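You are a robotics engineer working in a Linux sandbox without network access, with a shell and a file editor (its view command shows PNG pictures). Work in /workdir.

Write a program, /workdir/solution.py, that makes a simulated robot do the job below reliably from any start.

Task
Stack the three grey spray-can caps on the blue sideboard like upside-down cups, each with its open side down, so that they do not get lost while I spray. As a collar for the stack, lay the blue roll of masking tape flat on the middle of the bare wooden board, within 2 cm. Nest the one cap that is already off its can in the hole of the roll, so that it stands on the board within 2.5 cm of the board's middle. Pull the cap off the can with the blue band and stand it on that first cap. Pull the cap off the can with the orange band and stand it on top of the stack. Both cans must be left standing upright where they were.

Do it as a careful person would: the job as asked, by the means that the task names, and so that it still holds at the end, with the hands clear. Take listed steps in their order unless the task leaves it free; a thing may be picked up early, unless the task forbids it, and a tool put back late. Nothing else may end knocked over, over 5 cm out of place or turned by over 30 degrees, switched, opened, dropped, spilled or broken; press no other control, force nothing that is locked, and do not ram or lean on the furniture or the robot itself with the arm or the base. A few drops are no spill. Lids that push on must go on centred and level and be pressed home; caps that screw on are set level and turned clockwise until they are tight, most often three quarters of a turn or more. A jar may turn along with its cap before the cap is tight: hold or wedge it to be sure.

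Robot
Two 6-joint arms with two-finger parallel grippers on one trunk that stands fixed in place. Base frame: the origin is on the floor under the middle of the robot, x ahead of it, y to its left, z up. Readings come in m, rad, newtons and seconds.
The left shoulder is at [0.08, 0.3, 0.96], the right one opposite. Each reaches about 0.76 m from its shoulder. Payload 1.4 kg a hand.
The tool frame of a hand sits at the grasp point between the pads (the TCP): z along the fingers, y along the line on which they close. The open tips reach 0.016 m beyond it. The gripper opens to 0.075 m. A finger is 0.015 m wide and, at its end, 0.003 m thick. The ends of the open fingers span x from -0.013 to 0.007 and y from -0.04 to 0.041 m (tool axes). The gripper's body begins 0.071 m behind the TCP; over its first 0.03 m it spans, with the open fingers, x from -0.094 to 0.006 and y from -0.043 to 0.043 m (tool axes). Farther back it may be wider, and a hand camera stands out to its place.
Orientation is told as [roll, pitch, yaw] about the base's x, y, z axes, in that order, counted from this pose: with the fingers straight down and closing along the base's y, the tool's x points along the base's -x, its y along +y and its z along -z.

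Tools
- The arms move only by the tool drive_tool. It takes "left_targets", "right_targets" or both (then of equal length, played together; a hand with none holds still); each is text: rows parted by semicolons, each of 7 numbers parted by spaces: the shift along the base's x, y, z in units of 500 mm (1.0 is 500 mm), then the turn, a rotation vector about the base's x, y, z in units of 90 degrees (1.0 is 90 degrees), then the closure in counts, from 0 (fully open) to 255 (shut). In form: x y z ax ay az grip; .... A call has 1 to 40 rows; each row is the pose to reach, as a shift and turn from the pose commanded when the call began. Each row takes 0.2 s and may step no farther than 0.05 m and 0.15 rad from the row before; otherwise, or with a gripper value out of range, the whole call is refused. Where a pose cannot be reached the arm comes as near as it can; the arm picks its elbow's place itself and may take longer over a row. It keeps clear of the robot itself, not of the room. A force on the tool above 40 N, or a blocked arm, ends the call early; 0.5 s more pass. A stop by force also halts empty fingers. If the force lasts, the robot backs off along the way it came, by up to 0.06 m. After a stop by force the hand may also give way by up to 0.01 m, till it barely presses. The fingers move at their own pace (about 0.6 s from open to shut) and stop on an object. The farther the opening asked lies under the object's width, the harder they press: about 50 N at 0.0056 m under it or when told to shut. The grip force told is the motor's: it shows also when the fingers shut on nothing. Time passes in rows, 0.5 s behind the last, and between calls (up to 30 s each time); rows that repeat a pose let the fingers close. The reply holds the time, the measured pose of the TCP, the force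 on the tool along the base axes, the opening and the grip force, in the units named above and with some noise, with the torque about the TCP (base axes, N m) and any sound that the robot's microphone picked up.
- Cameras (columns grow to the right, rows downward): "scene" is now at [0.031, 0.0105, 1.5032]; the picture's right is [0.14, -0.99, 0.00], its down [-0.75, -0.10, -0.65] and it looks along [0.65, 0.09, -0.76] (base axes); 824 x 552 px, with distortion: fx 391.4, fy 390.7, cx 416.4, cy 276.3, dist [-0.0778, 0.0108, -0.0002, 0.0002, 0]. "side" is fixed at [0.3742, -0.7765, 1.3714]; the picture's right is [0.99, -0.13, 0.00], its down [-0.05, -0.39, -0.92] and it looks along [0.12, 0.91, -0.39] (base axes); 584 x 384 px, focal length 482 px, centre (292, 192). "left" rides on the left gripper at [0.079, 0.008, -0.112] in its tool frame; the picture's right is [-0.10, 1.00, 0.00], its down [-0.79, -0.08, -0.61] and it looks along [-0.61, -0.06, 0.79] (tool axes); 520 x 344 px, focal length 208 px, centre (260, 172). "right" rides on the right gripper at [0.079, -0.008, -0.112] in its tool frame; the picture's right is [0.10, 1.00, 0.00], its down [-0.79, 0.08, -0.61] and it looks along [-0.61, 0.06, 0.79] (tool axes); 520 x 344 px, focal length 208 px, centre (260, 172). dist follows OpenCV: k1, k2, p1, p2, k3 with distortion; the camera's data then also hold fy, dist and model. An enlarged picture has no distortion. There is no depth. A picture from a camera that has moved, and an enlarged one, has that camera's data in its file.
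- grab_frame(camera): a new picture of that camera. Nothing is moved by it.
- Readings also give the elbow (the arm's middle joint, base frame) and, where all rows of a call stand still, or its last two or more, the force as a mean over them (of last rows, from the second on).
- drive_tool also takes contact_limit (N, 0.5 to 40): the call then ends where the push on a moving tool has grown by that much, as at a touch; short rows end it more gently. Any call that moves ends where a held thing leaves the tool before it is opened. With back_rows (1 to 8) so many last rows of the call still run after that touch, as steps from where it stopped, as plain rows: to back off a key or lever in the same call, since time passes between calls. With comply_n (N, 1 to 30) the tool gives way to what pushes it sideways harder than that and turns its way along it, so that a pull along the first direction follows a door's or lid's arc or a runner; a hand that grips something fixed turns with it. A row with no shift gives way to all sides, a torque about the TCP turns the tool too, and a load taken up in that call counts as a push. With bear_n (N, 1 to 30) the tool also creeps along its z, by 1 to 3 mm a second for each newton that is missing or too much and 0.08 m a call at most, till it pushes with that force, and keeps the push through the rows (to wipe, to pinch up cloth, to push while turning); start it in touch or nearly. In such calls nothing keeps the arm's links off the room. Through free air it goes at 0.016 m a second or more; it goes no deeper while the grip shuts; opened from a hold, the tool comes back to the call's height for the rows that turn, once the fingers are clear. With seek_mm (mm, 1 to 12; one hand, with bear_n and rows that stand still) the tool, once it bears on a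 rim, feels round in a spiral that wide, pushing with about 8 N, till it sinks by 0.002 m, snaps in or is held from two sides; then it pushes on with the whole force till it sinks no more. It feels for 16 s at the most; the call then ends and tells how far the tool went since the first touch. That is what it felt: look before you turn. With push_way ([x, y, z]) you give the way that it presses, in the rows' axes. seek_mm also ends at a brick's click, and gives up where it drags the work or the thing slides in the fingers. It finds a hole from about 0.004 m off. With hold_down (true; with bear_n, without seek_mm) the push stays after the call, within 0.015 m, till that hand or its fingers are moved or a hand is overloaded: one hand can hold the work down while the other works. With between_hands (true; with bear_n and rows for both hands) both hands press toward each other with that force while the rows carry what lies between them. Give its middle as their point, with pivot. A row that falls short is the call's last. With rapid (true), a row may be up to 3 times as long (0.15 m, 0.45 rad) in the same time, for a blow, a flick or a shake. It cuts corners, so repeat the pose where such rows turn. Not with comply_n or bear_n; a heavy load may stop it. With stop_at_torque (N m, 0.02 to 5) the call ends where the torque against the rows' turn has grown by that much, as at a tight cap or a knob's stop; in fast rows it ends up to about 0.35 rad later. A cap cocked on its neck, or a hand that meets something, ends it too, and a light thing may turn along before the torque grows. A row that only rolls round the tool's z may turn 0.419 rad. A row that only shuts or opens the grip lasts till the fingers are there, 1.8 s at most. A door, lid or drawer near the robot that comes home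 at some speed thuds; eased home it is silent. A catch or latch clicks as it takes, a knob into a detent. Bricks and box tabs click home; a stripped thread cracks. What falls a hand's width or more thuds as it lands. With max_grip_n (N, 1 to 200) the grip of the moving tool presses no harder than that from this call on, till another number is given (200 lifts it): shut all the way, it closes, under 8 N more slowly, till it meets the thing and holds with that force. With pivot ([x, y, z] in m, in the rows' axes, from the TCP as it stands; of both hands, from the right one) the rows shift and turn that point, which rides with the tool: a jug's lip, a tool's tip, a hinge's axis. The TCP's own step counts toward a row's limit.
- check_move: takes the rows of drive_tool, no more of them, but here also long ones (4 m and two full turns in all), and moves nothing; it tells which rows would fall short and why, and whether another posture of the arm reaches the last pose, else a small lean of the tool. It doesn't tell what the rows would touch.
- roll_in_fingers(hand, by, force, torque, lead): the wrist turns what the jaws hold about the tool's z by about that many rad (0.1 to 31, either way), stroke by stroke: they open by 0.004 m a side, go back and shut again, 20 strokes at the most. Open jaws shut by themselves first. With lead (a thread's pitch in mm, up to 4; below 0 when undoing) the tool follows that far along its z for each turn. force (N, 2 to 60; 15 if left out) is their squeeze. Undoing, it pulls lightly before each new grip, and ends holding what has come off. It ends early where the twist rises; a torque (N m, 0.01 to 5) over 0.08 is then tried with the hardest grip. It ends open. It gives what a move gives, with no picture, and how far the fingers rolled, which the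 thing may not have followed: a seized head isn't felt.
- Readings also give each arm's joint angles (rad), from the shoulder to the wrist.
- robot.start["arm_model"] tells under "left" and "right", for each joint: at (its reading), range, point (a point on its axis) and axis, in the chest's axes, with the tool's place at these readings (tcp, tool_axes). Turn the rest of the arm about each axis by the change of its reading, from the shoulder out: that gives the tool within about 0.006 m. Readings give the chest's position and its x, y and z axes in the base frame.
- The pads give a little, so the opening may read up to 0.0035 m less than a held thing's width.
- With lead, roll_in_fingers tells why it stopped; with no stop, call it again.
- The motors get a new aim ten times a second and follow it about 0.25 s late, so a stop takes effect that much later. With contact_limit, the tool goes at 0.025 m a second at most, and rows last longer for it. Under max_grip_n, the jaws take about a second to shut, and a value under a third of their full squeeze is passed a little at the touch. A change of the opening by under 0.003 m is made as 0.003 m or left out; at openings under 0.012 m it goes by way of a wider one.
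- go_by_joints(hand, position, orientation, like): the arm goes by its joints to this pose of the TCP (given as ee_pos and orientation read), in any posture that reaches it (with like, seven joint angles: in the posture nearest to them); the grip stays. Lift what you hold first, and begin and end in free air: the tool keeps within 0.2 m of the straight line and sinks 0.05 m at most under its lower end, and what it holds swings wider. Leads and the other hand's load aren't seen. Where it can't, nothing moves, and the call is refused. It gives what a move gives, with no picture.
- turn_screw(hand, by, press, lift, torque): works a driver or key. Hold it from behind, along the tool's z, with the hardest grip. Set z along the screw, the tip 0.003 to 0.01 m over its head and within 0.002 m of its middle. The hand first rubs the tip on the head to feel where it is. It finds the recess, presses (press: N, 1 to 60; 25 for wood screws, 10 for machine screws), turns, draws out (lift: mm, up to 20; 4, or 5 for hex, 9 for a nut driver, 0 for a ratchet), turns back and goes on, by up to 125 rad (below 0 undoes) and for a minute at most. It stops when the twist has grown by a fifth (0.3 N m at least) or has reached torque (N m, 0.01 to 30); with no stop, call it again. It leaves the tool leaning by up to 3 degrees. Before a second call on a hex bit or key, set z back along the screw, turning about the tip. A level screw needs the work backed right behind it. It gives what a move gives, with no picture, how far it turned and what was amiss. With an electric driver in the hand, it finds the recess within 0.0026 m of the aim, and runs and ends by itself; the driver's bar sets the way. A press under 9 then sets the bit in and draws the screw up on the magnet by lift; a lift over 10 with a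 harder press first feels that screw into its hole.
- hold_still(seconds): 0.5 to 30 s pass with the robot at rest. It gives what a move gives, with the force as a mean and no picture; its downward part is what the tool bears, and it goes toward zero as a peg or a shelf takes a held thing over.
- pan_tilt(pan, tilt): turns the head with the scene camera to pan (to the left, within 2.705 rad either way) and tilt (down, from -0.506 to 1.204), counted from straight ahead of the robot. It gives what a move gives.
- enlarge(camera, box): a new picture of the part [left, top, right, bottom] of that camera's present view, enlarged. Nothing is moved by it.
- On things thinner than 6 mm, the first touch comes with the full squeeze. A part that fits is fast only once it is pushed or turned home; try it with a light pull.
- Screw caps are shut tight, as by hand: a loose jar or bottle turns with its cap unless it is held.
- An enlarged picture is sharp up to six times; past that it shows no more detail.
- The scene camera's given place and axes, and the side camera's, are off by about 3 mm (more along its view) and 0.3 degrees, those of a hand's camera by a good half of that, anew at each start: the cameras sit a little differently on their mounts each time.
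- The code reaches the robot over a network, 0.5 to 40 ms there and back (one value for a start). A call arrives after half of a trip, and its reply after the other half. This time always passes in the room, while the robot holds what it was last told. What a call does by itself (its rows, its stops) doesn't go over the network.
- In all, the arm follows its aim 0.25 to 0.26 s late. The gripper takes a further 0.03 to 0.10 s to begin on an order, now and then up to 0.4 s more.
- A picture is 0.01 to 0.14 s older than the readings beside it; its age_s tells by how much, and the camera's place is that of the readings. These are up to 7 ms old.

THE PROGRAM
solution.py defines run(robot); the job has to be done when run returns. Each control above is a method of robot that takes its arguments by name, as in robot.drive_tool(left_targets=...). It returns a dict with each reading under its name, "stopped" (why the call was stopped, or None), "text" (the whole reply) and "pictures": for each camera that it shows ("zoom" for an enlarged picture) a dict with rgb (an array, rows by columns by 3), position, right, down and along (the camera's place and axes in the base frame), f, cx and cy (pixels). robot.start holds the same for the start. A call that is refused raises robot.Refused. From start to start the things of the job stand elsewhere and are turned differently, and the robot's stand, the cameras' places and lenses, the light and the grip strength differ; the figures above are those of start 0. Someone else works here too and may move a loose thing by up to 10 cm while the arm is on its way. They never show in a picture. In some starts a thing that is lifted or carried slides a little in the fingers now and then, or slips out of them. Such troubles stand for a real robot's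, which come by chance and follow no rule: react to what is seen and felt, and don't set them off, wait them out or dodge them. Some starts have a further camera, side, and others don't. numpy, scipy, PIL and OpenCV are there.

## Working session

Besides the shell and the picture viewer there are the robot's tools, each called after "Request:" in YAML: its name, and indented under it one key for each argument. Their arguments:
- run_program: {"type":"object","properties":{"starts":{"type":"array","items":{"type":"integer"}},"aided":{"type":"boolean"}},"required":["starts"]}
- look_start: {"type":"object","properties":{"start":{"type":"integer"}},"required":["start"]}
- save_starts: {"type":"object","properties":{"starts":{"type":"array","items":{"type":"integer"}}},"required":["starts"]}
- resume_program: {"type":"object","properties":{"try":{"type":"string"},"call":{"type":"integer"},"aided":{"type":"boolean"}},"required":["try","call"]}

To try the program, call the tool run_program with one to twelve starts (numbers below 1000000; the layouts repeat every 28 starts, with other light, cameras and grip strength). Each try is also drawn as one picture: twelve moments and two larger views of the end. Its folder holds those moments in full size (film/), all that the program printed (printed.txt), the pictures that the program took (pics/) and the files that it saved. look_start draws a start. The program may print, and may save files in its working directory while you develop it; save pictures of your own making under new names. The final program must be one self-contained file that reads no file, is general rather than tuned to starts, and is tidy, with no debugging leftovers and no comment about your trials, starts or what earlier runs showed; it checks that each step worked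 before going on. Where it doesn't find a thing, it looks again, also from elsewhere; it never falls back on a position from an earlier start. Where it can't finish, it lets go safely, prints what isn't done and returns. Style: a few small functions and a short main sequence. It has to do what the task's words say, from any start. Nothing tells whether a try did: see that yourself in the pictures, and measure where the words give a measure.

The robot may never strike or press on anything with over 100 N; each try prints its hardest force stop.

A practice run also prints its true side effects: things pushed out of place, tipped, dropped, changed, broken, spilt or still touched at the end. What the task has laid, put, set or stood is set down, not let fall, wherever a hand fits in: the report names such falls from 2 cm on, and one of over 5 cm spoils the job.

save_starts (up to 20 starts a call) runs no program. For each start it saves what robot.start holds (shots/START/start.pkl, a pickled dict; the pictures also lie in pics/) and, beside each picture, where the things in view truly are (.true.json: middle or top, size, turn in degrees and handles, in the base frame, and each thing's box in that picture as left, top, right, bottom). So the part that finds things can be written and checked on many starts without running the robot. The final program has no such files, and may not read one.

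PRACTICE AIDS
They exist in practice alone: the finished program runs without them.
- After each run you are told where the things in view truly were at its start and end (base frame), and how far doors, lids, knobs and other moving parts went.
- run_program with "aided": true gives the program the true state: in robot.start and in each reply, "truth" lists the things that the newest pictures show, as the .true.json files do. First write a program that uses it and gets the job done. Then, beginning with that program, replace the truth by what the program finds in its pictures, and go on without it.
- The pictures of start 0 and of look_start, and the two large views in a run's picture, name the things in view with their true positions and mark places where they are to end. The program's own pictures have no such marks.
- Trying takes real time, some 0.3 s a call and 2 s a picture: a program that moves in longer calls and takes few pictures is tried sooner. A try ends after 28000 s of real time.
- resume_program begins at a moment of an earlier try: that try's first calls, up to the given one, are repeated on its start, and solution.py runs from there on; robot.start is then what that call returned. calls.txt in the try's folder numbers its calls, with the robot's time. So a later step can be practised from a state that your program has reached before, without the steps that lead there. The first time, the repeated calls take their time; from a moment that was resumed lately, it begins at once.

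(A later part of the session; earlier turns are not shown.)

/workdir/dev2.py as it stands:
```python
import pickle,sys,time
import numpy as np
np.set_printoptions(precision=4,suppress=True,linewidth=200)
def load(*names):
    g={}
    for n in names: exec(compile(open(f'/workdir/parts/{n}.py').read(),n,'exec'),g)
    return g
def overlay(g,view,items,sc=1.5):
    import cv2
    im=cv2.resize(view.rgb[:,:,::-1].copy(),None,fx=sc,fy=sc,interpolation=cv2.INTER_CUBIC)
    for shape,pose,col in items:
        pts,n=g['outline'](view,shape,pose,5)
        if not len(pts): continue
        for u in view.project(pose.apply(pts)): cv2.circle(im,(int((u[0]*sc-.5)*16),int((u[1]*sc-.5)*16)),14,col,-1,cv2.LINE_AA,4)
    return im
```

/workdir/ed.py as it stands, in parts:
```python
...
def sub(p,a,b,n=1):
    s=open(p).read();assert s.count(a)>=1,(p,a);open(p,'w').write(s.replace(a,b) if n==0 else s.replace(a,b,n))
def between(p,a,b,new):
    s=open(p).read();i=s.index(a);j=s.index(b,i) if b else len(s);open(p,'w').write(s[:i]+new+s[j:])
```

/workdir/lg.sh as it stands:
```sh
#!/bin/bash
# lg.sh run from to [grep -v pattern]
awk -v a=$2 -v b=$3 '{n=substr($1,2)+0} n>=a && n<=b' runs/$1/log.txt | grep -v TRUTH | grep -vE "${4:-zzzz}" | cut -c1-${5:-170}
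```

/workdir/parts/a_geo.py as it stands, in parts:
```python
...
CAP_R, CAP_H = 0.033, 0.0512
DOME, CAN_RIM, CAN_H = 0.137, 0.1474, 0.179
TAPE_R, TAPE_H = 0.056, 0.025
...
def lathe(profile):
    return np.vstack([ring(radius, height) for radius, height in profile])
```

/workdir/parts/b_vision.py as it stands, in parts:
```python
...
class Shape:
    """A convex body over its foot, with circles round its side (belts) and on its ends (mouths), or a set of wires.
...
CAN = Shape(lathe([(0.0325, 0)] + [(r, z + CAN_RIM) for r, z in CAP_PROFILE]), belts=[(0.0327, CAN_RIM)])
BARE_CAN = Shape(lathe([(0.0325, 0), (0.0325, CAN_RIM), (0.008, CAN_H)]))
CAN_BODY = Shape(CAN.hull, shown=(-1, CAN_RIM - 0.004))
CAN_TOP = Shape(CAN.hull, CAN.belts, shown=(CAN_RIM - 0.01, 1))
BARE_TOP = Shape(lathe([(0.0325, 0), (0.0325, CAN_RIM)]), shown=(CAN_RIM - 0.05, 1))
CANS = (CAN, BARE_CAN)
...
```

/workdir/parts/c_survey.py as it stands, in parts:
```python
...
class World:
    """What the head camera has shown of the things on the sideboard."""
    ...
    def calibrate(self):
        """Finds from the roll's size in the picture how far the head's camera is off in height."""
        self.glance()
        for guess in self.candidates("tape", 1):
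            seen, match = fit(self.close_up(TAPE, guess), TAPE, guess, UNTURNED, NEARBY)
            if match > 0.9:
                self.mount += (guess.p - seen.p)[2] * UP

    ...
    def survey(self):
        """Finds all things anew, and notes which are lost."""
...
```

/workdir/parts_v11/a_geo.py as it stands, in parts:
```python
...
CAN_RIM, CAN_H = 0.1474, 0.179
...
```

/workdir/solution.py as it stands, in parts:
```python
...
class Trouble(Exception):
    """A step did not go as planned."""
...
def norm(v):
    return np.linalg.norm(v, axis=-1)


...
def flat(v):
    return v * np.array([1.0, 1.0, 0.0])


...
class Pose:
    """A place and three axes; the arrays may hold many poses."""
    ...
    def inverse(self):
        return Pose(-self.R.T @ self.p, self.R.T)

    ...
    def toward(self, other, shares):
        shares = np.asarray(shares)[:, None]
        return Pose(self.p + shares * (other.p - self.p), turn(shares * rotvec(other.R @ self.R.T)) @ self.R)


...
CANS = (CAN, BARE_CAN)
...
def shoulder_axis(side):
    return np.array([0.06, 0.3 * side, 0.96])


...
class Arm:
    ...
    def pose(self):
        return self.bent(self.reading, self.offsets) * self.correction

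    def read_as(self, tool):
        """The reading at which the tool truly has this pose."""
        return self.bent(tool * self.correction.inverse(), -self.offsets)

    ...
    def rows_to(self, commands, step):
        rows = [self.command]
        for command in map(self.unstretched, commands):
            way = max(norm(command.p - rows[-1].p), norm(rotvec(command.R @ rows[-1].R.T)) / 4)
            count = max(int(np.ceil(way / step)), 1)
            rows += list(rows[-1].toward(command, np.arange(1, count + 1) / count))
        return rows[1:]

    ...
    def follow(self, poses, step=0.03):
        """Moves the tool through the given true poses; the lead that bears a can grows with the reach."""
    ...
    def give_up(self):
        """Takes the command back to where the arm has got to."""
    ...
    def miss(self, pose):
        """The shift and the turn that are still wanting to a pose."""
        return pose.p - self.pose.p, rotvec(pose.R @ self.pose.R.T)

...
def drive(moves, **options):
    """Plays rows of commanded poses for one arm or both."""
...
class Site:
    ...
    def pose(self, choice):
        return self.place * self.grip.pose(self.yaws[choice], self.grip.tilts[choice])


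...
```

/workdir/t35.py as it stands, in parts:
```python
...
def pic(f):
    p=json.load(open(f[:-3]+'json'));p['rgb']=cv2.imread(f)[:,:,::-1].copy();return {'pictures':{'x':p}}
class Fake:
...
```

View /tmp/m.png

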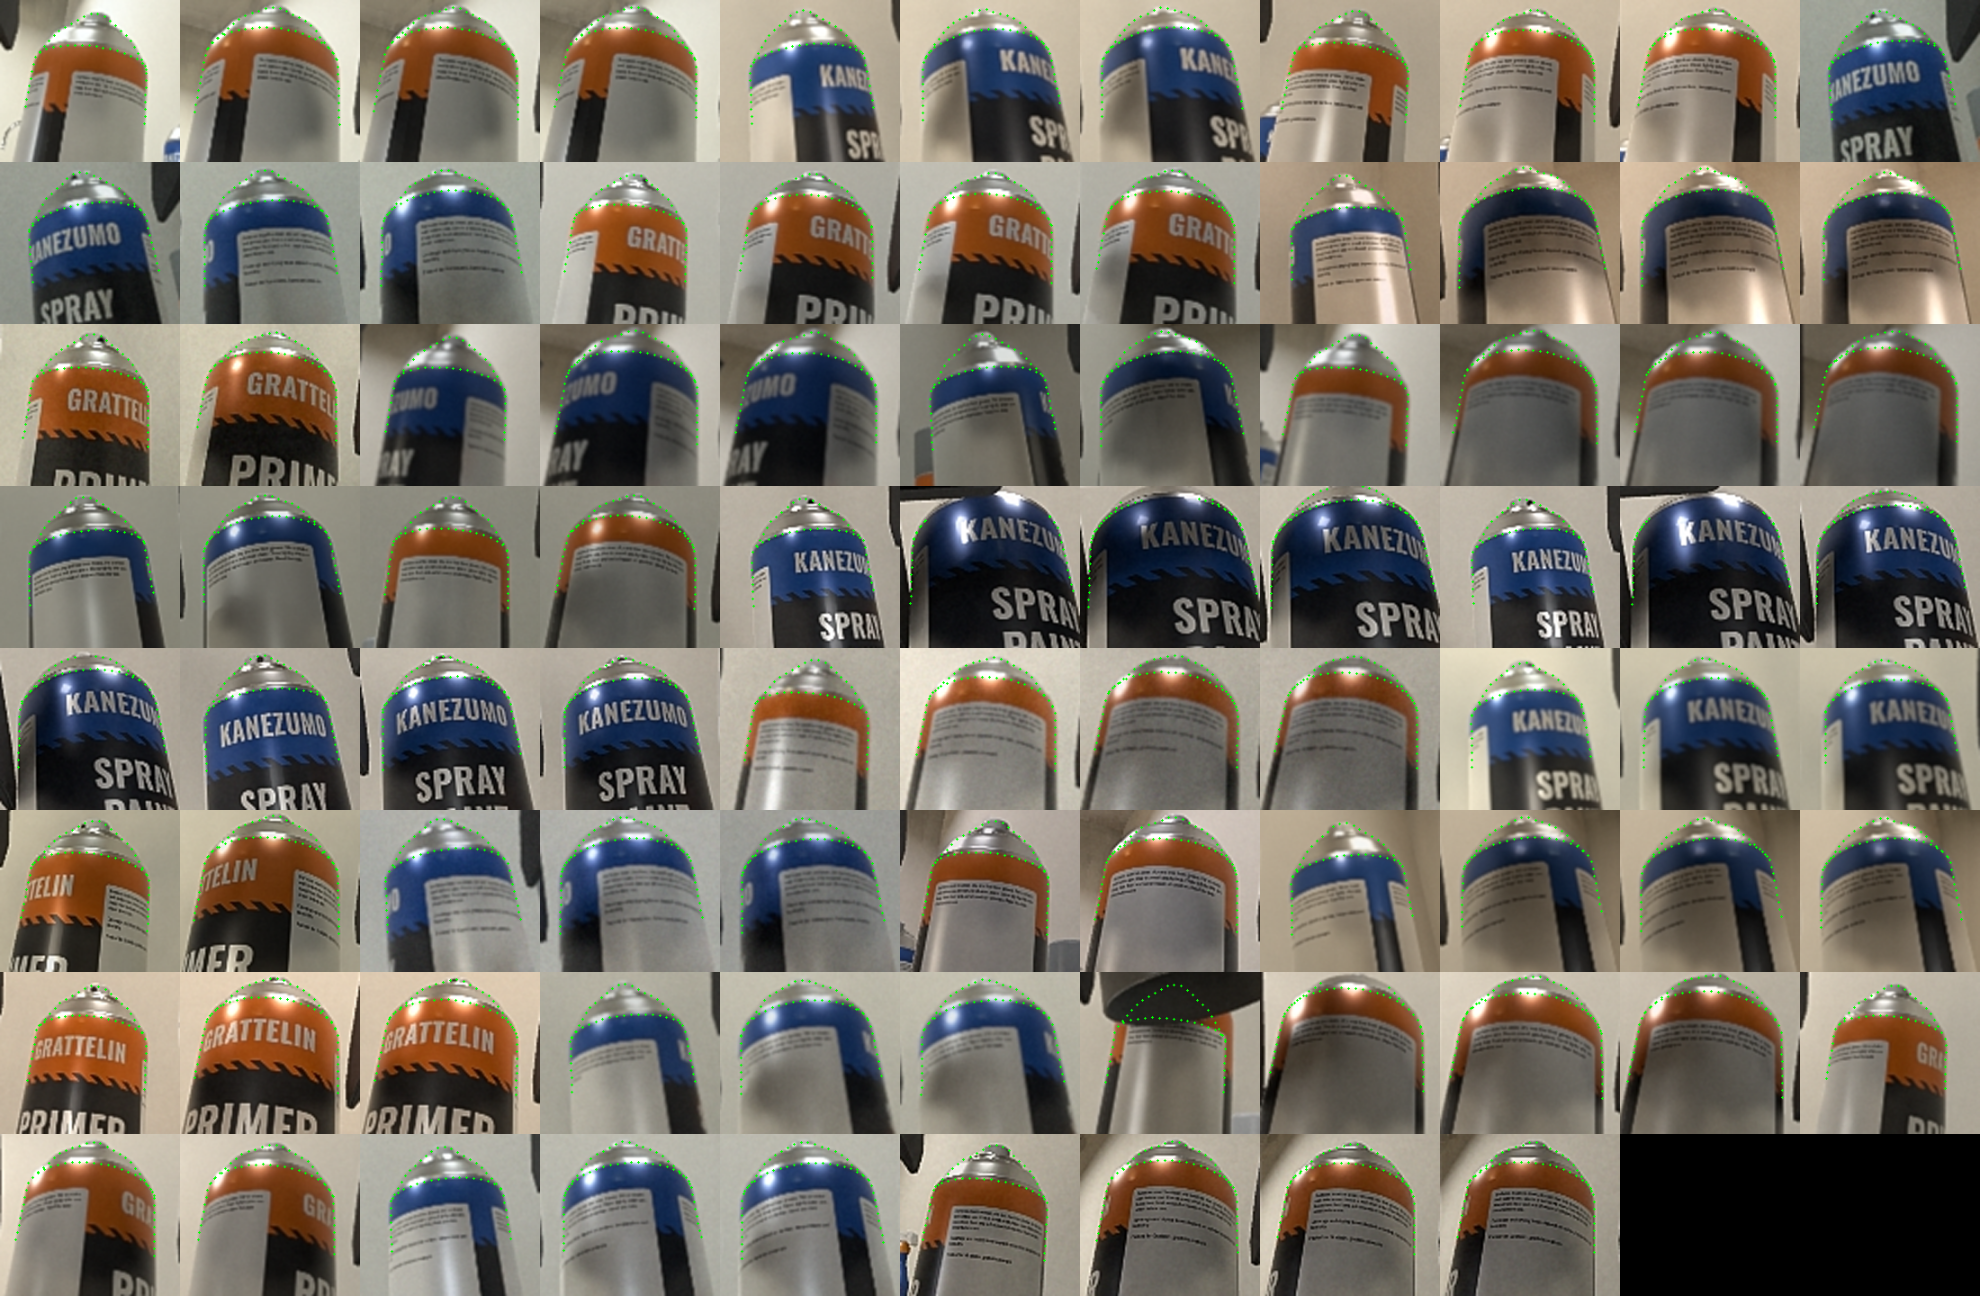

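```bash
cd /workdir && cat ed.py && python3 - <<'E'
from ed import *
sub(A,"DOME, CAN_RIM, CAN_H = 0.137, 0.1474, 0.179","DOME, CAN_RIM, CAN_H = 0.137, 0.1474, 0.18")
sub(B,"BARE_CAN = Shape(lathe([(0.0325, 0), (0.0325, CAN_RIM), (0.008, CAN_H)]))","BARE_CAN = Shape(lathe([(0.0325, 0), (0.0325, CAN_RIM), (0.023, 0.164), (0.007, CAN_H)]))")
sub(B,"CAN_BODY = Shape(CAN.hull, shown=(-1, CAN_RIM - 0.004))","CAN_BODY = Shape(CAN.hull, belts=[(0.0325, 0.143)], shown=(-1, 0.144))")
sub(B,"BARE_TOP = Shape(lathe([(0.0325, 0), (0.0325, CAN_RIM)]), shown=(CAN_RIM - 0.05, 1))","BARE_TOP = Shape(BARE_CAN.hull, CAN.belts, shown=(CAN_RIM - 0.03, 1))")
E
grep -n "CAN_H" parts/*.py; for r in 074_start6 074_start9 074_start24; do grep -A8 "carry_can" runs/$r/log.txt | grep route | cut -c1-120; done
```

```text
A,B,C,D,E,F=['/workdir/parts/'+n+'.py' for n in 'a_geo b_vision c_survey d_arm e_plan f_job'.split()];H='/workdir/harness.py'
def sub(p,a,b,n=1):
    s=open(p).read();assert s.count(a)>=1,(p,a);open(p,'w').write(s.replace(a,b) if n==0 else s.replace(a,b,n))
def between(p,a,b,new):
    s=open(p).read();i=s.index(a);j=s.index(b,i) if b else len(s);open(p,'w').write(s[:i]+new+s[j:])
parts/a_geo.py:12:DOME, CAN_RIM, CAN_H = 0.137, 0.1474, 0.18
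parts/b_vision.py:45:BARE_CAN = Shape(lathe([(0.0325, 0), (0.0325, CAN_RIM), (0.023, 0.164), (0.007, CAN_H)]))
#174 228s   route l [ 0.425 -0.001  0.937] [-80.  82.] n 10 cost 0.2 0.2 0.0 cpu 1.8
#258 342s   route l [ 0.425 -0.001  0.935] [-80.  82.] n 14 cost 0.1 0.1 0.0 cpu 2.0
#438 571s   route l [0.447 0.166 0.938] [-54.  82.] n 13 cost 0.1 0.1 0.0 cpu 1.9
#483 641s   route r [0.505 0.    0.935] [80. 82.] n 22 cost 0.2 0.2 0.0 cpu 2.5
#587 778s   route r [0.505 0.001 0.937] [80. 82.] n 11 cost 0.0 0.0 0.0 cpu 1.5
#667 891s   route r [0.505 0.001 0.937] [80. 82.] n 15 cost 0.2 0.2 0.0 cpu 2.2
#718 975s   route r [ 0.496 -0.199  0.936] [-22.  82.] n 15 cost 0.2 0.2 0.0 cpu 1.3
#752 1030s   route r [ 0.496 -0.2    0.935] [-22.  82.] n 15 cost 0.0 0.0 0.0 cpu 1.9
#166 211s   route l [0.444 0.04  0.936] [-65.  82.] n 11 cost 0.1 0.1 0.0 cpu 1.4
#278 343s   route l [0.444 0.04  0.935] [-65.  82.] n 13 cost 0.2 0.2 0.0 cpu 1.9
#445 535s   route l [0.533 0.207 0.936] [-41.  82.] n 14 cost 0.2 0.3 0.3 cpu 1.8
#574 670s   route r [0.444 0.001 0.937] [80. 82.] n 23 cost 0.2 0.2 0.0 cpu 1.3
#760 891s   route r [ 0.446 -0.227  0.936] [-24.  82.] n 20 cost 0.2 0.2 0.0 cpu 0.9
#172 232s   route l [ 0.54  -0.001  0.936] [-80.  82.] n 17 cost 0.1 0.1 0.1 cpu 1.8
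#428 552s   route l [0.477 0.281 0.934] [33. 82.] n 21 cost 0.2 0.2 0.0 cpu 1.8
#536 690s   route r [0.459 0.    0.936] [80. 82.] n 10 cost 0.2 0.2 0.0 cpu 2.0
#755 933s   route r [ 0.462 -0.186  0.936] [51. 82.] n 10 cost 0.2 0.2 0.0 cpu 1.7
```

```bash
cd /workdir && grep -l "can has slid" runs/*/printed.txt | tr '\n' ' '; echo; grep -n "Setback" runs/074_start6/log.txt; ./lg.sh 074_start6 712 760 'fit ' 150
```

```text
runs/033_start15/printed.txt runs/033_start5/printed.txt runs/036_start143/printed.txt runs/037_start200/printed.txt runs/044_start402/printed.txt runs/051_start570/printed.txt runs/060_start17/printed.txt runs/060_start21/printed.txt runs/069_start702/printed.txt runs/069_start713/printed.txt runs/072_start813/printed.txt runs/074_start12/printed.txt runs/074_start17/printed.txt runs/074_start6/printed.txt 
286:#227 285s Setback: the right hand has lost what it held.
388:#310 399s Setback: the right hand has lost what it held.
709:#547 713s Setback: the left hand has lost what it held.
762:#598 792s Setback: the can has slid in the fingers.
808:#634 844s Setback: the can has slid in the fingers.
853:#669 900s Setback: the right arm did not get there.
1048:#719 981s Setback: stopped in row 23 (right hand): the held thing left the tool; the commanded pose is now the measured one.
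1234:#786 1064s Setback: there is no clear way for the right arm.
1308:#796 1104s Setback: there is no clear way for the right arm.
1382:#806 1144s Setback: there is no clear way for the right arm.
1481:#817 1187s Setback: there is no clear way for the right arm.
1555:#827 1237s Setback: there is no clear way for the right arm.
1629:#837 1276s Setback: there is no clear way for the right arm.
1703:#847 1317s Setback: there is no clear way for the right arm.
1777:#857 1358s Setback: there is no clear way for the right arm.
1876:#868 1397s Setback: there is no clear way for the right arm.
#713 970s   settle r [0.51  0.005 0.91 ] yt [34. 82.] calls 1 miss [-0.6  0.7  1.1] lead [ 0.  0. -5.] slack 54
#714 971s   grip r (0.058, 200) -> 0.0622 47.6
#714 971s > carry_can right orange
#715 972s     T ('spray ', [0.502, 0.001, 0.89], 2)
#716 973s     T ('spray ', [0.499, -0.001, 0.891], 4)
#717 974s     T ('spray ', [0.499, 0.0, 0.891], 4)
#718 975s     T ('spray ', [0.505, 0.004, 0.905], 1)
#718 975s   route r [ 0.496 -0.199  0.936] [-22.  82.] n 15 cost 0.2 0.2 0.0 cpu 1.3
#719 981s     T ('spray ', [0.509, -0.144, 0.889], 0)
#719 981s STOP stopped in row 23 (right hand): the held thing left the tool; the commanded pose is now the measured one
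#719 981s Setback: stopped in row 23 (right hand): the held thing left the tool; the commanded pose is now the measured one.
#719 981s > let_go right
#720 982s   grip r (0.075,) -> 0.075 0.1
#721 985s > park left
#721 985s > park right
#721 985s   route r [ 0.3  -0.42  1.08] [-27.  60.] n 16 cost 0.0 0.0 0.0 cpu 1.4
#732 991s SURVEY board [0.6946 0.0303] tape [0.6867 0.0323 0.818 ] stack [array([0.6857, 0.0309, 0.818 ]), array([0.6857, 0.0309, 0.8692])] loose [(ar
#732 991s > move_can orange
#732 991s > shut_on right
#732 991s   route r [ 0.465 -0.201  0.93 ] [49. 82.] n 21 cost 0.0 0.0 0.0 cpu 1.4
#734 1015s   corr r [-3. -3. -2.] [-0. -0.  0.]
#736 1018s   settle r [ 0.488 -0.174  0.915] yt [49. 82.] calls 2 miss [0.5 0.2 0.7] lead [2. 1. 0.] slack 46
#744 1023s   settle r [ 0.488 -0.174  0.915] yt [49. 82.] calls 7 miss [-1.2  0.4 -0.5] lead [-2. -0. -4.] slack 46
#747 1025s   settle r [ 0.514 -0.144  0.91 ] yt [49. 82.] calls 2 miss [-0.9 -0.7 -0.2] lead [ 1.  2. -3.] slack 47
#748 1026s   grip r (0.058, 200) -> 0.0648 58.6
#748 1026s > carry_can right orange
#749 1027s     T ('spray ', [0.504, -0.145, 0.891], 3)
#750 1028s     T ('spray ', [0.502, -0.145, 0.892], 4)
#751 1029s     T ('spray ', [0.509, -0.144, 0.903], 2)
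#752 1030s     T ('spray ', [0.512, -0.144, 0.911], 0)
#752 1030s   route r [ 0.496 -0.2    0.935] [-22.  82.] n 15 cost 0.0 0.0 0.0 cpu 1.9
#753 1038s     T ('spray ', [0.495, -0.209, 0.922], 10)
#754 1039s     T ('spray ', [0.498, -0.196, 0.918], 4)
#755 1040s     T ('spray ', [0.499, -0.194, 0.918], 2)
#756 1041s     T ('spray ', [0.499, -0.194, 0.916], 2)
#757 1042s     T ('spray ', [0.497, -0.195, 0.913], 1)
#758 1042s     T ('spray ', [0.496, -0.195, 0.907], 1)
#759 1043s     T ('spray ', [0.496, -0.194, 0.9], 1)
#760 1044s     T ('spray ', [0.496, -0.193, 0.898], 1)
```

```bash
cd /workdir && for r in 074_start12 074_start17 074_start6 060_start17 060_start21; do for n in $(grep "can has slid" runs/$r/log.txt | cut -d' ' -f1 | tr -d '#'); do echo == $r; ./lg.sh $r $((n-22)) $((n+1)) 'fit |settle' 130 | sed -n '/grip/,$p' | cut -c1-110 | head -24; done; done
```

```text
== 074_start12
#167 223s   grip l (0.058, 200) -> 0.0642 58.3
#167 223s > carry_can left blue
#168 224s     T ('spray ', [0.621, 0.053, 0.89], 2) ('lid', [0.623, 0.052, 0.974], 2)
#169 225s     T ('spray ', [0.617, 0.054, 0.891], 3) ('lid', [0.622, 0.052, 0.975], 3)
#170 226s     T ('spray ', [0.617, 0.054, 0.891], 4) ('lid', [0.622, 0.052, 0.975], 4)
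#171 227s     T ('spray ', [0.621, 0.054, 0.898], 2) ('lid', [0.625, 0.052, 0.981], 2)
#172 227s     T ('spray ', [0.626, 0.052, 0.889], 0) ('lid', [0.626, 0.051, 0.973], 0)
#172 227s   route l [ 0.458 -0.     0.934] [-80.  84.] n 15 cost 0.0 0.0 0.0 cpu 2.0
#173 236s     T ('spray ', [0.45, 0.003, 0.891], 4) ('lid', [0.455, 0.002, 0.975], 4)
#174 237s     T ('spray ', [0.447, 0.004, 0.89], 2) ('lid', [0.449, 0.002, 0.974], 2)
#176 238s     T ('spray ', [0.448, 0.005, 0.89], 2) ('lid', [0.448, 0.003, 0.974], 2)
#177 239s     T ('spray ', [0.449, 0.006, 0.89], 2) ('lid', [0.449, 0.003, 0.974], 2)
#177 239s SOUND heard: pop
#178 240s     T ('spray ', [0.45, 0.005, 0.89], 2) ('lid', [0.45, 0.003, 0.974], 2)
#179 240s     T ('spray ', [0.45, 0.006, 0.89], 2) ('lid', [0.451, 0.003, 0.974], 2)
#181 242s     T ('spray ', [0.45, 0.006, 0.89], 1) ('lid', [0.45, 0.003, 0.974], 3)
#185 245s     T ('lid', [0.45, 0.002, 0.974], 3)
#186 246s   down l calls 13 miss [-0.8 -1.8 40.6] lead [ 7.  2. -2.] F [1.0, 0.7, 0.1]
#186 246s Setback: the can has slid in the fingers.
#186 246s > stand_can left
== 074_start17
#155 208s   grip l (0.058, 200) -> 0.065 54.7
#155 208s > carry_can left blue
#156 208s     T ('spray ', [0.439, 0.174, 0.891], 4) ('lid', [0.444, 0.171, 0.975], 4)
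#157 210s     T ('spray ', [0.441, 0.173, 0.898], 3) ('lid', [0.444, 0.17, 0.981], 3)
#158 210s     T ('spray ', [0.446, 0.169, 0.899], 0) ('lid', [0.446, 0.169, 0.983], 0)
#158 210s   route l [ 0.435 -0.001  0.936] [-80.  82.] n 21 cost 0.2 0.2 0.0 cpu 2.3
#159 221s     T ('spray ', [0.411, -0.017, 0.897], 8) ('lid', [0.423, -0.014, 0.98], 8)
#160 222s     T ('spray ', [0.428, -0.008, 0.892], 2) ('lid', [0.43, -0.007, 0.975], 2)
#161 223s     T ('spray ', [0.432, -0.008, 0.89], 0) ('lid', [0.431, -0.008, 0.974], 0)
#162 224s     T ('spray ', [0.432, -0.008, 0.89], 1) ('lid', [0.43, -0.008, 0.974], 2)
#163 224s     T ('spray ', [0.432, -0.008, 0.89], 2)
#164 225s     T ('spray ', [0.433, -0.008, 0.89], 2)
#165 226s     T ('lid', [0.429, -0.008, 0.974], 2)
#166 227s     T ('spray ', [0.432, -0.009, 0.891], 2) ('lid', [0.429, -0.009, 0.974], 2)
#170 230s     T ('spray ', [0.433, -0.009, 0.89], 2) ('lid', [0.43, -0.009, 0.974], 2)
#173 232s   down l calls 14 miss [ 0.8  0.2 32.1] lead [  8.  10. -17.] F [-0.2, -2.5, 4.8]
#173 232s Setback: the can has slid in the fingers.
#173 232s > stand_can left
== 074_start6
#585 776s   grip r (0.058, 200) -> 0.0648 58.7
#585 776s > carry_can right orange
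#586 776s     T ('spray ', [0.516, -0.015, 0.891], 2) ('lid', [0.519, -0.013, 0.975], 2)
#587 778s     T ('spray ', [0.512, -0.017, 0.89], 1) ('lid', [0.513, -0.017, 0.974], 1)
#587 778s   route r [0.505 0.001 0.937] [80. 82.] n 11 cost 0.0 0.0 0.0 cpu 1.5
#588 784s     T ('spray ', [0.497, -0.011, 0.891], 4) ('lid', [0.502, -0.013, 0.976], 4)
#589 785s     T ('spray ', [0.499, -0.011, 0.891], 2) ('lid', [0.502, -0.012, 0.975], 2)
#590 786s     T ('spray ', [0.502, -0.01, 0.89], 1) ('lid', [0.503, -0.011, 0.975], 1)
#591 787s     T ('spray ', [0.504, -0.012, 0.89], 1) ('lid', [0.505, -0.014, 0.975], 1)
#595 790s     T ('lid', [0.504, -0.013, 0.975], 1)
#596 790s     T ('lid', [0.504, -0.013, 0.974], 1)
#597 791s     T ('spray ', [0.503, -0.011, 0.89], 1) ('lid', [0.503, -0.012, 0.974], 1)
#598 792s     T ('spray ', [0.503, -0.012, 0.89], 1)
#598 792s   down r calls 10 miss [-0.6  1.6 21.7] lead [ 3. -1. -0.] F [-0.3, 0.3, 0.0]
#598 792s Setback: the can has slid in the fingers.
#598 792s > stand_can right
== 074_start6
#630 840s   grip r (0.058, 200) -> 0.065 59.1
#630 840s > carry_can right orange
#631 841s     T ('spray ', [0.503, -0.013, 0.89], 2) ('lid', [0.506, -0.012, 0.975], 2)
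#632 842s     T ('spray ', [0.501, -0.014, 0.891], 4) ('lid', [0.506, -0.011, 0.976], 4)
#633 843s     T ('spray ', [0.502, -0.013, 0.894], 4) ('lid', [0.507, -0.011, 0.979], 4)
#634 844s     T ('spray ', [0.507, -0.011, 0.889], 0) ('lid', [0.508, -0.011, 0.992], 4)
#634 844s Setback: the can has slid in the fingers.
#634 844s > stand_can right
== 060_start17
#275 361s   grip l (0.058, 200) -> 0.0647 54.4
#275 361s > carry_can left blue
#276 362s     T ('spray ', [0.435, -0.004, 0.891], 3)
#277 363s     T ('spray ', [0.433, -0.003, 0.891], 4)
#278 364s     T ('spray ', [0.437, -0.004, 0.891], 3)
#278 364s   route l [0.44  0.173 0.935] [17. 82.] n 19 cost 0.0 0.0 0.0 cpu 1.3
#279 373s     T ('spray ', [0.433, 0.168, 0.89], 2)
#280 374s     T ('spray ', [0.433, 0.17, 0.891], 3)
#281 375s     T ('spray ', [0.435, 0.169, 0.891], 4)
#283 376s     T ('spray ', [0.437, 0.162, 0.892], 6)
#284 377s     T ('spray ', [0.437, 0.163, 0.892], 6)
#285 378s     T ('spray ', [0.437, 0.163, 0.892], 7)
#286 378s     T ('spray ', [0.438, 0.163, 0.892], 6)
#286 378s   down l calls 7 miss [ 2.6 -1.5 35.8] lead [ 1. -8. -4.] F [-1.9, 3.0, -0.3]
#286 378s Setback: the can has slid in the fingers.
#286 378s > stand_can left
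== 060_start21
#254 342s   grip l (0.058, 200) -> 0.0645 53.4
#254 342s > carry_can left blue
#255 343s     T ('spray ', [0.537, 0.245, 0.891], 3) ('lid', [0.542, 0.246, 0.974], 3)
#256 344s     T ('spray ', [0.535, 0.244, 0.891], 4) ('lid', [0.541, 0.245, 0.975], 4)
#257 345s     T ('spray ', [0.539, 0.245, 0.901], 2) ('lid', [0.542, 0.245, 0.984], 2)
#258 346s     T ('spray ', [0.544, 0.244, 0.911], 0) ('lid', [0.545, 0.244, 0.994], 0)
#258 346s   route l [0.446 0.12  0.936] [-65.  82.] n 10 cost 0.1 0.1 0.0 cpu 1.9
#259 352s     T ('spray ', [0.466, 0.112, 0.891], 4) ('lid', [0.461, 0.109, 0.975], 4)
#260 353s     T ('spray ', [0.458, 0.112, 0.891], 4) ('lid', [0.454, 0.109, 0.975], 4)
#261 354s     T ('spray ', [0.454, 0.112, 0.891], 3) ('lid', [0.451, 0.109, 0.974], 3)
#262 354s     T ('spray ', [0.452, 0.113, 0.891], 3) ('lid', [0.45, 0.109, 0.974], 3)
#263 355s     T ('spray ', [0.453, 0.113, 0.891], 2) ('lid', [0.451, 0.11, 0.974], 2)
#265 357s     T ('lid', [0.452, 0.11, 0.974], 2)
#266 357s     T ('lid', [0.452, 0.109, 0.974], 2)
#268 359s   down l calls 9 miss [ 0.2 -0.6 50.8] lead [-2.  0. -4.] F [-0.2, 0.2, 1.5]
#268 359s Setback: the can has slid in the fingers.
#268 359s > stand_can left
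#269 360s     T ('spray ', [0.453, 0.113, 0.89], 2)
== 060_start21
#569 754s   grip r (0.058, 200) -> 0.065 53.6
#569 754s > carry_can right orange
#572 757s   route r [ 0.423 -0.084  0.936] [66. 82.] n 4 cost 0.0 0.0 0.0 cpu 2.5
#583 770s   down r calls 10 miss [ 0.9  0.3 34.4] lead [-2. -2. -3.] F [2.9, 2.3, -0.2]
#583 770s Setback: the can has slid in the fingers.
#583 770s > stand_can right
```

```bash
cd /workdir && python3 - <<'E'
from ed import *
between(D,"    def follow(self, poses","    def give_up(self)",'''    def follow(self, poses, step=0.03):
        """Moves the tool through true poses; a can goes in short legs, borne by a lead that grows with the reach."""
        lead, leg = (self.reading.inverse() * self.command, 2) if self.held in CANS else (Pose(), len(poses))
        reach = [norm(flat(pose.p - shoulder_axis(self.side))) for pose in [self.pose, *poses]]
        leads = Pose().toward(lead, np.divide(reach[1:], reach[0]))
        commands = [self.read_as(pose) * lead for pose, lead in zip(poses, leads)]
        for first in range(0, len(poses), leg):
            drive({self: self.rows_to(commands[first:first + leg], step)})
            if self.held in CANS and self.opening < self.way.holds[0]:
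                raise Trouble("the can has slid in the fingers")
        if norm(self.miss(poses[-1])[0]) > 0.04:
            self.give_up()

''')
E
cat build.sh; ./build.sh; python3 -m pyflakes solution.py 2>&1 | head; awk 'length>120' solution.py; head -20 solution.py; wc -l solution.py; sed -n 1,60p t55.py
```

```text
#!/bin/bash
cd /workdir
python3 - <<'PY'
import glob
head='"""Stacks three spray-can caps in a roll of tape on the wooden board, with two soft arms guided by their cameras."""\n'
open('solution.py','w').write(head+'\n'.join(open(f).read().rstrip('\n')+'\n' for f in sorted(glob.glob('parts/*.py'))))
PY
python3 -c "import solution" && wc -l solution.py && awk 'length>120' solution.py | wc -l
1593 solution.py
0
python3.13: No module named pyflakes
"""Stacks three spray-can caps in a roll of tape on the wooden board, with two soft arms guided by their cameras."""
from contextlib import suppress
from itertools import product

import cv2
import numpy as np
from scipy.spatial.transform import Rotation

UP = np.array([0.0, 0.0, 1.0])
FLIP = np.diag([-1.0, 1, -1])
TABLE = 0.80
CAP_R, CAP_H = 0.033, 0.0512
DOME, CAN_RIM, CAN_H = 0.137, 0.1474, 0.18
TAPE_R, TAPE_H = 0.056, 0.025
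BOARD_HALF, BOARD_H, BEVEL = np.array([0.095, 0.065]), 0.018, 0.0005
OPEN = 0.075


class Trouble(Exception):
    """A step did not go as planned."""
1593 solution.py
"""offline: perched-cap detection on saved surveys; also the best match on truly bare cans"""
from t35 import *
import os,time
def job(d):
    z=sorted(glob.glob(d+'/pics/*.png'),key=lambda f:int(f.split('/')[-1].split('_')[0]));r=Fake();w=World(r)
    first=True;out=[]
    for i,f in enumerate(z):
        if 'scene' not in f or '/000_' in f: continue
        n=int(f.split('/')[-1].split('_')[0])
        r.scene=pic(f);r.zooms=[]
        for h in z[i+1:]:
            if 'zoom' not in h:break
            r.zooms.append(pic(h))
        if first: w.calibrate();first=False;continue
        if w.board and n<200 or n>800: continue
        w.survey()
        for k,can in w.cans.items():
            if w.capped[k]: continue
            view,leans=w.close_up(CAN,can),np.vstack([ring(0.2,0,5),ring(0.5,0,10)])
            cap,m0=best_fit(w.measure(CAP,perch(can,R),TILTING,view) for R in turn(leans))
            c,m=w.measure(CAP,perch(can,cap.R),TILTING,view)
            out.append('%s %d %s mid %s tilt %.0f dir %.0f q %.2f %.2f'%(d[5:],n,k,c.apply(CAP.middle[None])[0].round(3),np.degrees(np.arccos(c.R[2,2])),np.degrees(np.arctan2(c.R[1,2],c.R[0,2])),m0,m))
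    return out
if __name__=='__main__':
    with Pool(2,maxtasksperchild=1) as p:
        for o in p.imap(job,sorted(sum([glob.glob('runs/%s*'%r) for r in sys.argv[1:]],[]))): print('\n'.join(o),flush=True)
```

```bash
cd /workdir && cat > t61.py <<'E'
"""offline: surveys of two builds on the same saved pictures"""
from t35 import *
import importlib
def job(d):
    z=sorted(glob.glob(d+'/pics/*.png'),key=lambda f:int(f.split('/')[-1].split('_')[0]));r=Fake()
    ws=[importlib.import_module(m).World(r) for m in('good_069','solution')];first=True;out=[]
    for i,f in enumerate(z):
        if 'scene' not in f or '/000_' in f: continue
        r.scene=pic(f);r.zooms=[]
        for h in z[i+1:]:
            if 'zoom' not in h:break
            r.zooms.append(pic(h))
        if first:
            for w in ws:w.calibrate()
            first=False;continue
        for w in ws:
            w.survey()
            for k,c in w.cans.items():w.homes.setdefault(k,c)
        a,b=ws
        sig=lambda w:(w.lost,{k:bool(v) for k,v in w.capped.items()},len(w.stack),len(w.loose))
        dd=[norm(a.cans[k].p-b.cans[k].p)*1e3 for k in a.cans if k in b.cans]
        if sig(a)!=sig(b) or max(dd+[0])>9: out.append('%s %s %s %s %s'%(d[5:],f[-13:],sig(a),sig(b),np.round(dd,1)))
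    return out+[d]
if __name__=='__main__':
    with Pool(2,maxtasksperchild=1) as p:
        for o in p.imap(job,sorted(sum([glob.glob('runs/%s*'%r) for r in sys.argv[1:]],[]))): print('\n'.join(o),flush=True)
E
time python3 t61.py 069 072
```

```text
runs/069_start700
runs/069_start702
runs/069_start705
runs/069_start708
runs/069_start710
runs/069_start713
runs/069_start716
runs/069_start719
069_start720 434_scene.png ([], {'orange': False, 'blue': False}, 3, 0) ([], {'orange': False, 'blue': False}, 3, 0) [10.4  8. ]
runs/069_start720
runs/069_start721
runs/069_start722
069_start723 435_scene.png ([], {'orange': False, 'blue': False}, 3, 0) ([], {'orange': False, 'blue': False}, 3, 0) [ 0.5 10.9]
runs/069_start723
Still running in the background as job /tmp/bash_jobs.1000/49f2ee001bb0 (pid 6109).
```

```bash
cat /tmp/bash_jobs.1000/49f2ee001bb0/stdout | grep -v '^runs'; cat /tmp/bash_jobs.1000/49f2ee001bb0/stderr
```

```text
069_start720 434_scene.png ([], {'orange': False, 'blue': False}, 3, 0) ([], {'orange': False, 'blue': False}, 3, 0) [10.4  8. ]
069_start723 435_scene.png ([], {'orange': False, 'blue': False}, 3, 0) ([], {'orange': False, 'blue': False}, 3, 0) [ 0.5 10.9]
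072_start813 526_scene.png ([], {'orange': False, 'blue': False}, 2, 0) ([], {'orange': False, 'blue': False}, 2, 1) [0.4 0.2]
072_start813 602_scene.png ([], {'orange': False, 'blue': False}, 2, 0) ([], {'orange': False, 'blue': False}, 2, 1) [8.9 0.2]
072_start813 613_scene.png ([], {'orange': False, 'blue': False}, 2, 0) ([], {'orange': False, 'blue': False}, 2, 1) [0.2 0.2]
072_start813 674_scene.png ([], {'orange': False, 'blue': False}, 2, 0) ([], {'orange': False, 'blue': False}, 2, 1) [0.5 0.2]
072_start813 685_scene.png ([], {'orange': False, 'blue': False}, 2, 0) ([], {'orange': False, 'blue': False}, 2, 1) [0.3 0.2]
072_start813 699_scene.png ([], {'orange': False, 'blue': False}, 2, 0) ([], {'orange': False, 'blue': False}, 2, 1) [7.3 0.2]
072_start813 713_scene.png ([], {'orange': False, 'blue': False}, 2, 0) ([], {'orange': False, 'blue': False}, 2, 1) [0.5 0.2]
072_start813 727_scene.png ([], {'orange': False, 'blue': False}, 2, 0) ([], {'orange': False, 'blue': False}, 2, 1) [0.3 0.2]
072_start813 782_scene.png ([], {'orange': False, 'blue': False}, 2, 0) ([], {'orange': False, 'blue': False}, 2, 1) [0.2 0.2]
072_start813 793_scene.png ([], {'orange': False, 'blue': False}, 2, 0) ([], {'orange': False, 'blue': False}, 2, 1) [0.2 0.2]
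072_start813 807_scene.png ([], {'orange': False, 'blue': False}, 2, 0) ([], {'orange': False, 'blue': False}, 2, 1) [8.9 0.2]
072_start813 821_scene.png ([], {'orange': False, 'blue': False}, 2, 0) ([], {'orange': False, 'blue': False}, 2, 1) [0.2 0.2]
072_start813 835_scene.png ([], {'orange': False, 'blue': False}, 2, 0) ([], {'orange': False, 'blue': False}, 2, 1) [0.1 0.2]
072_start813 849_scene.png ([], {'orange': False, 'blue': False}, 2, 0) ([], {'orange': False, 'blue': False}, 2, 1) [8.9 0.3]
072_start813 863_scene.png ([], {'orange': False, 'blue': False}, 2, 0) ([], {'orange': False, 'blue': False}, 2, 1) [8.9 0.2]
072_start813 877_scene.png ([], {'orange': False, 'blue': False}, 2, 0) ([], {'orange': False, 'blue': False}, 2, 1) [0.1 0.2]
072_start813 891_scene.png ([], {'orange': False, 'blue': False}, 2, 0) ([], {'orange': False, 'blue': False}, 2, 1) [8.8 0.3]
072_start816 308_scene.png ([], {'orange': True, 'blue': False}, 2, 0) ([], {'orange': True, 'blue': False}, 2, 0) [ 0.  10.2]
072_start816 448_scene.png ([], {'orange': False, 'blue': False}, 3, 0) ([], {'orange': False, 'blue': False}, 3, 0) [12.3 10.1]
072_start823 463_scene.png ([], {'orange': False, 'blue': False}, 3, 0) ([], {'orange': False, 'blue': False}, 3, 0) [10.8  0.4]
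072_start824 480_scene.png ([], {'orange': False, 'blue': False}, 2, 1) ([], {'orange': False, 'blue': False}, 2, 1) [11.9  0.3]
072_start824 532_scene.png ([], {'orange': False, 'blue': False}, 3, 0) ([], {'orange': False, 'blue': False}, 3, 0) [11.9  0.3]
072_start826 451_scene.png ([], {'orange': False, 'blue': False}, 3, 0) ([], {'orange': False, 'blue': False}, 3, 0) [9.5 0.4]
072_start829 455_scene.png ([], {'orange': False, 'blue': False}, 3, 0) ([], {'orange': False, 'blue': False}, 3, 0) [10.9  8.4]

real	12m13.549s
user	22m55.404s
sys	0m56.968s
```

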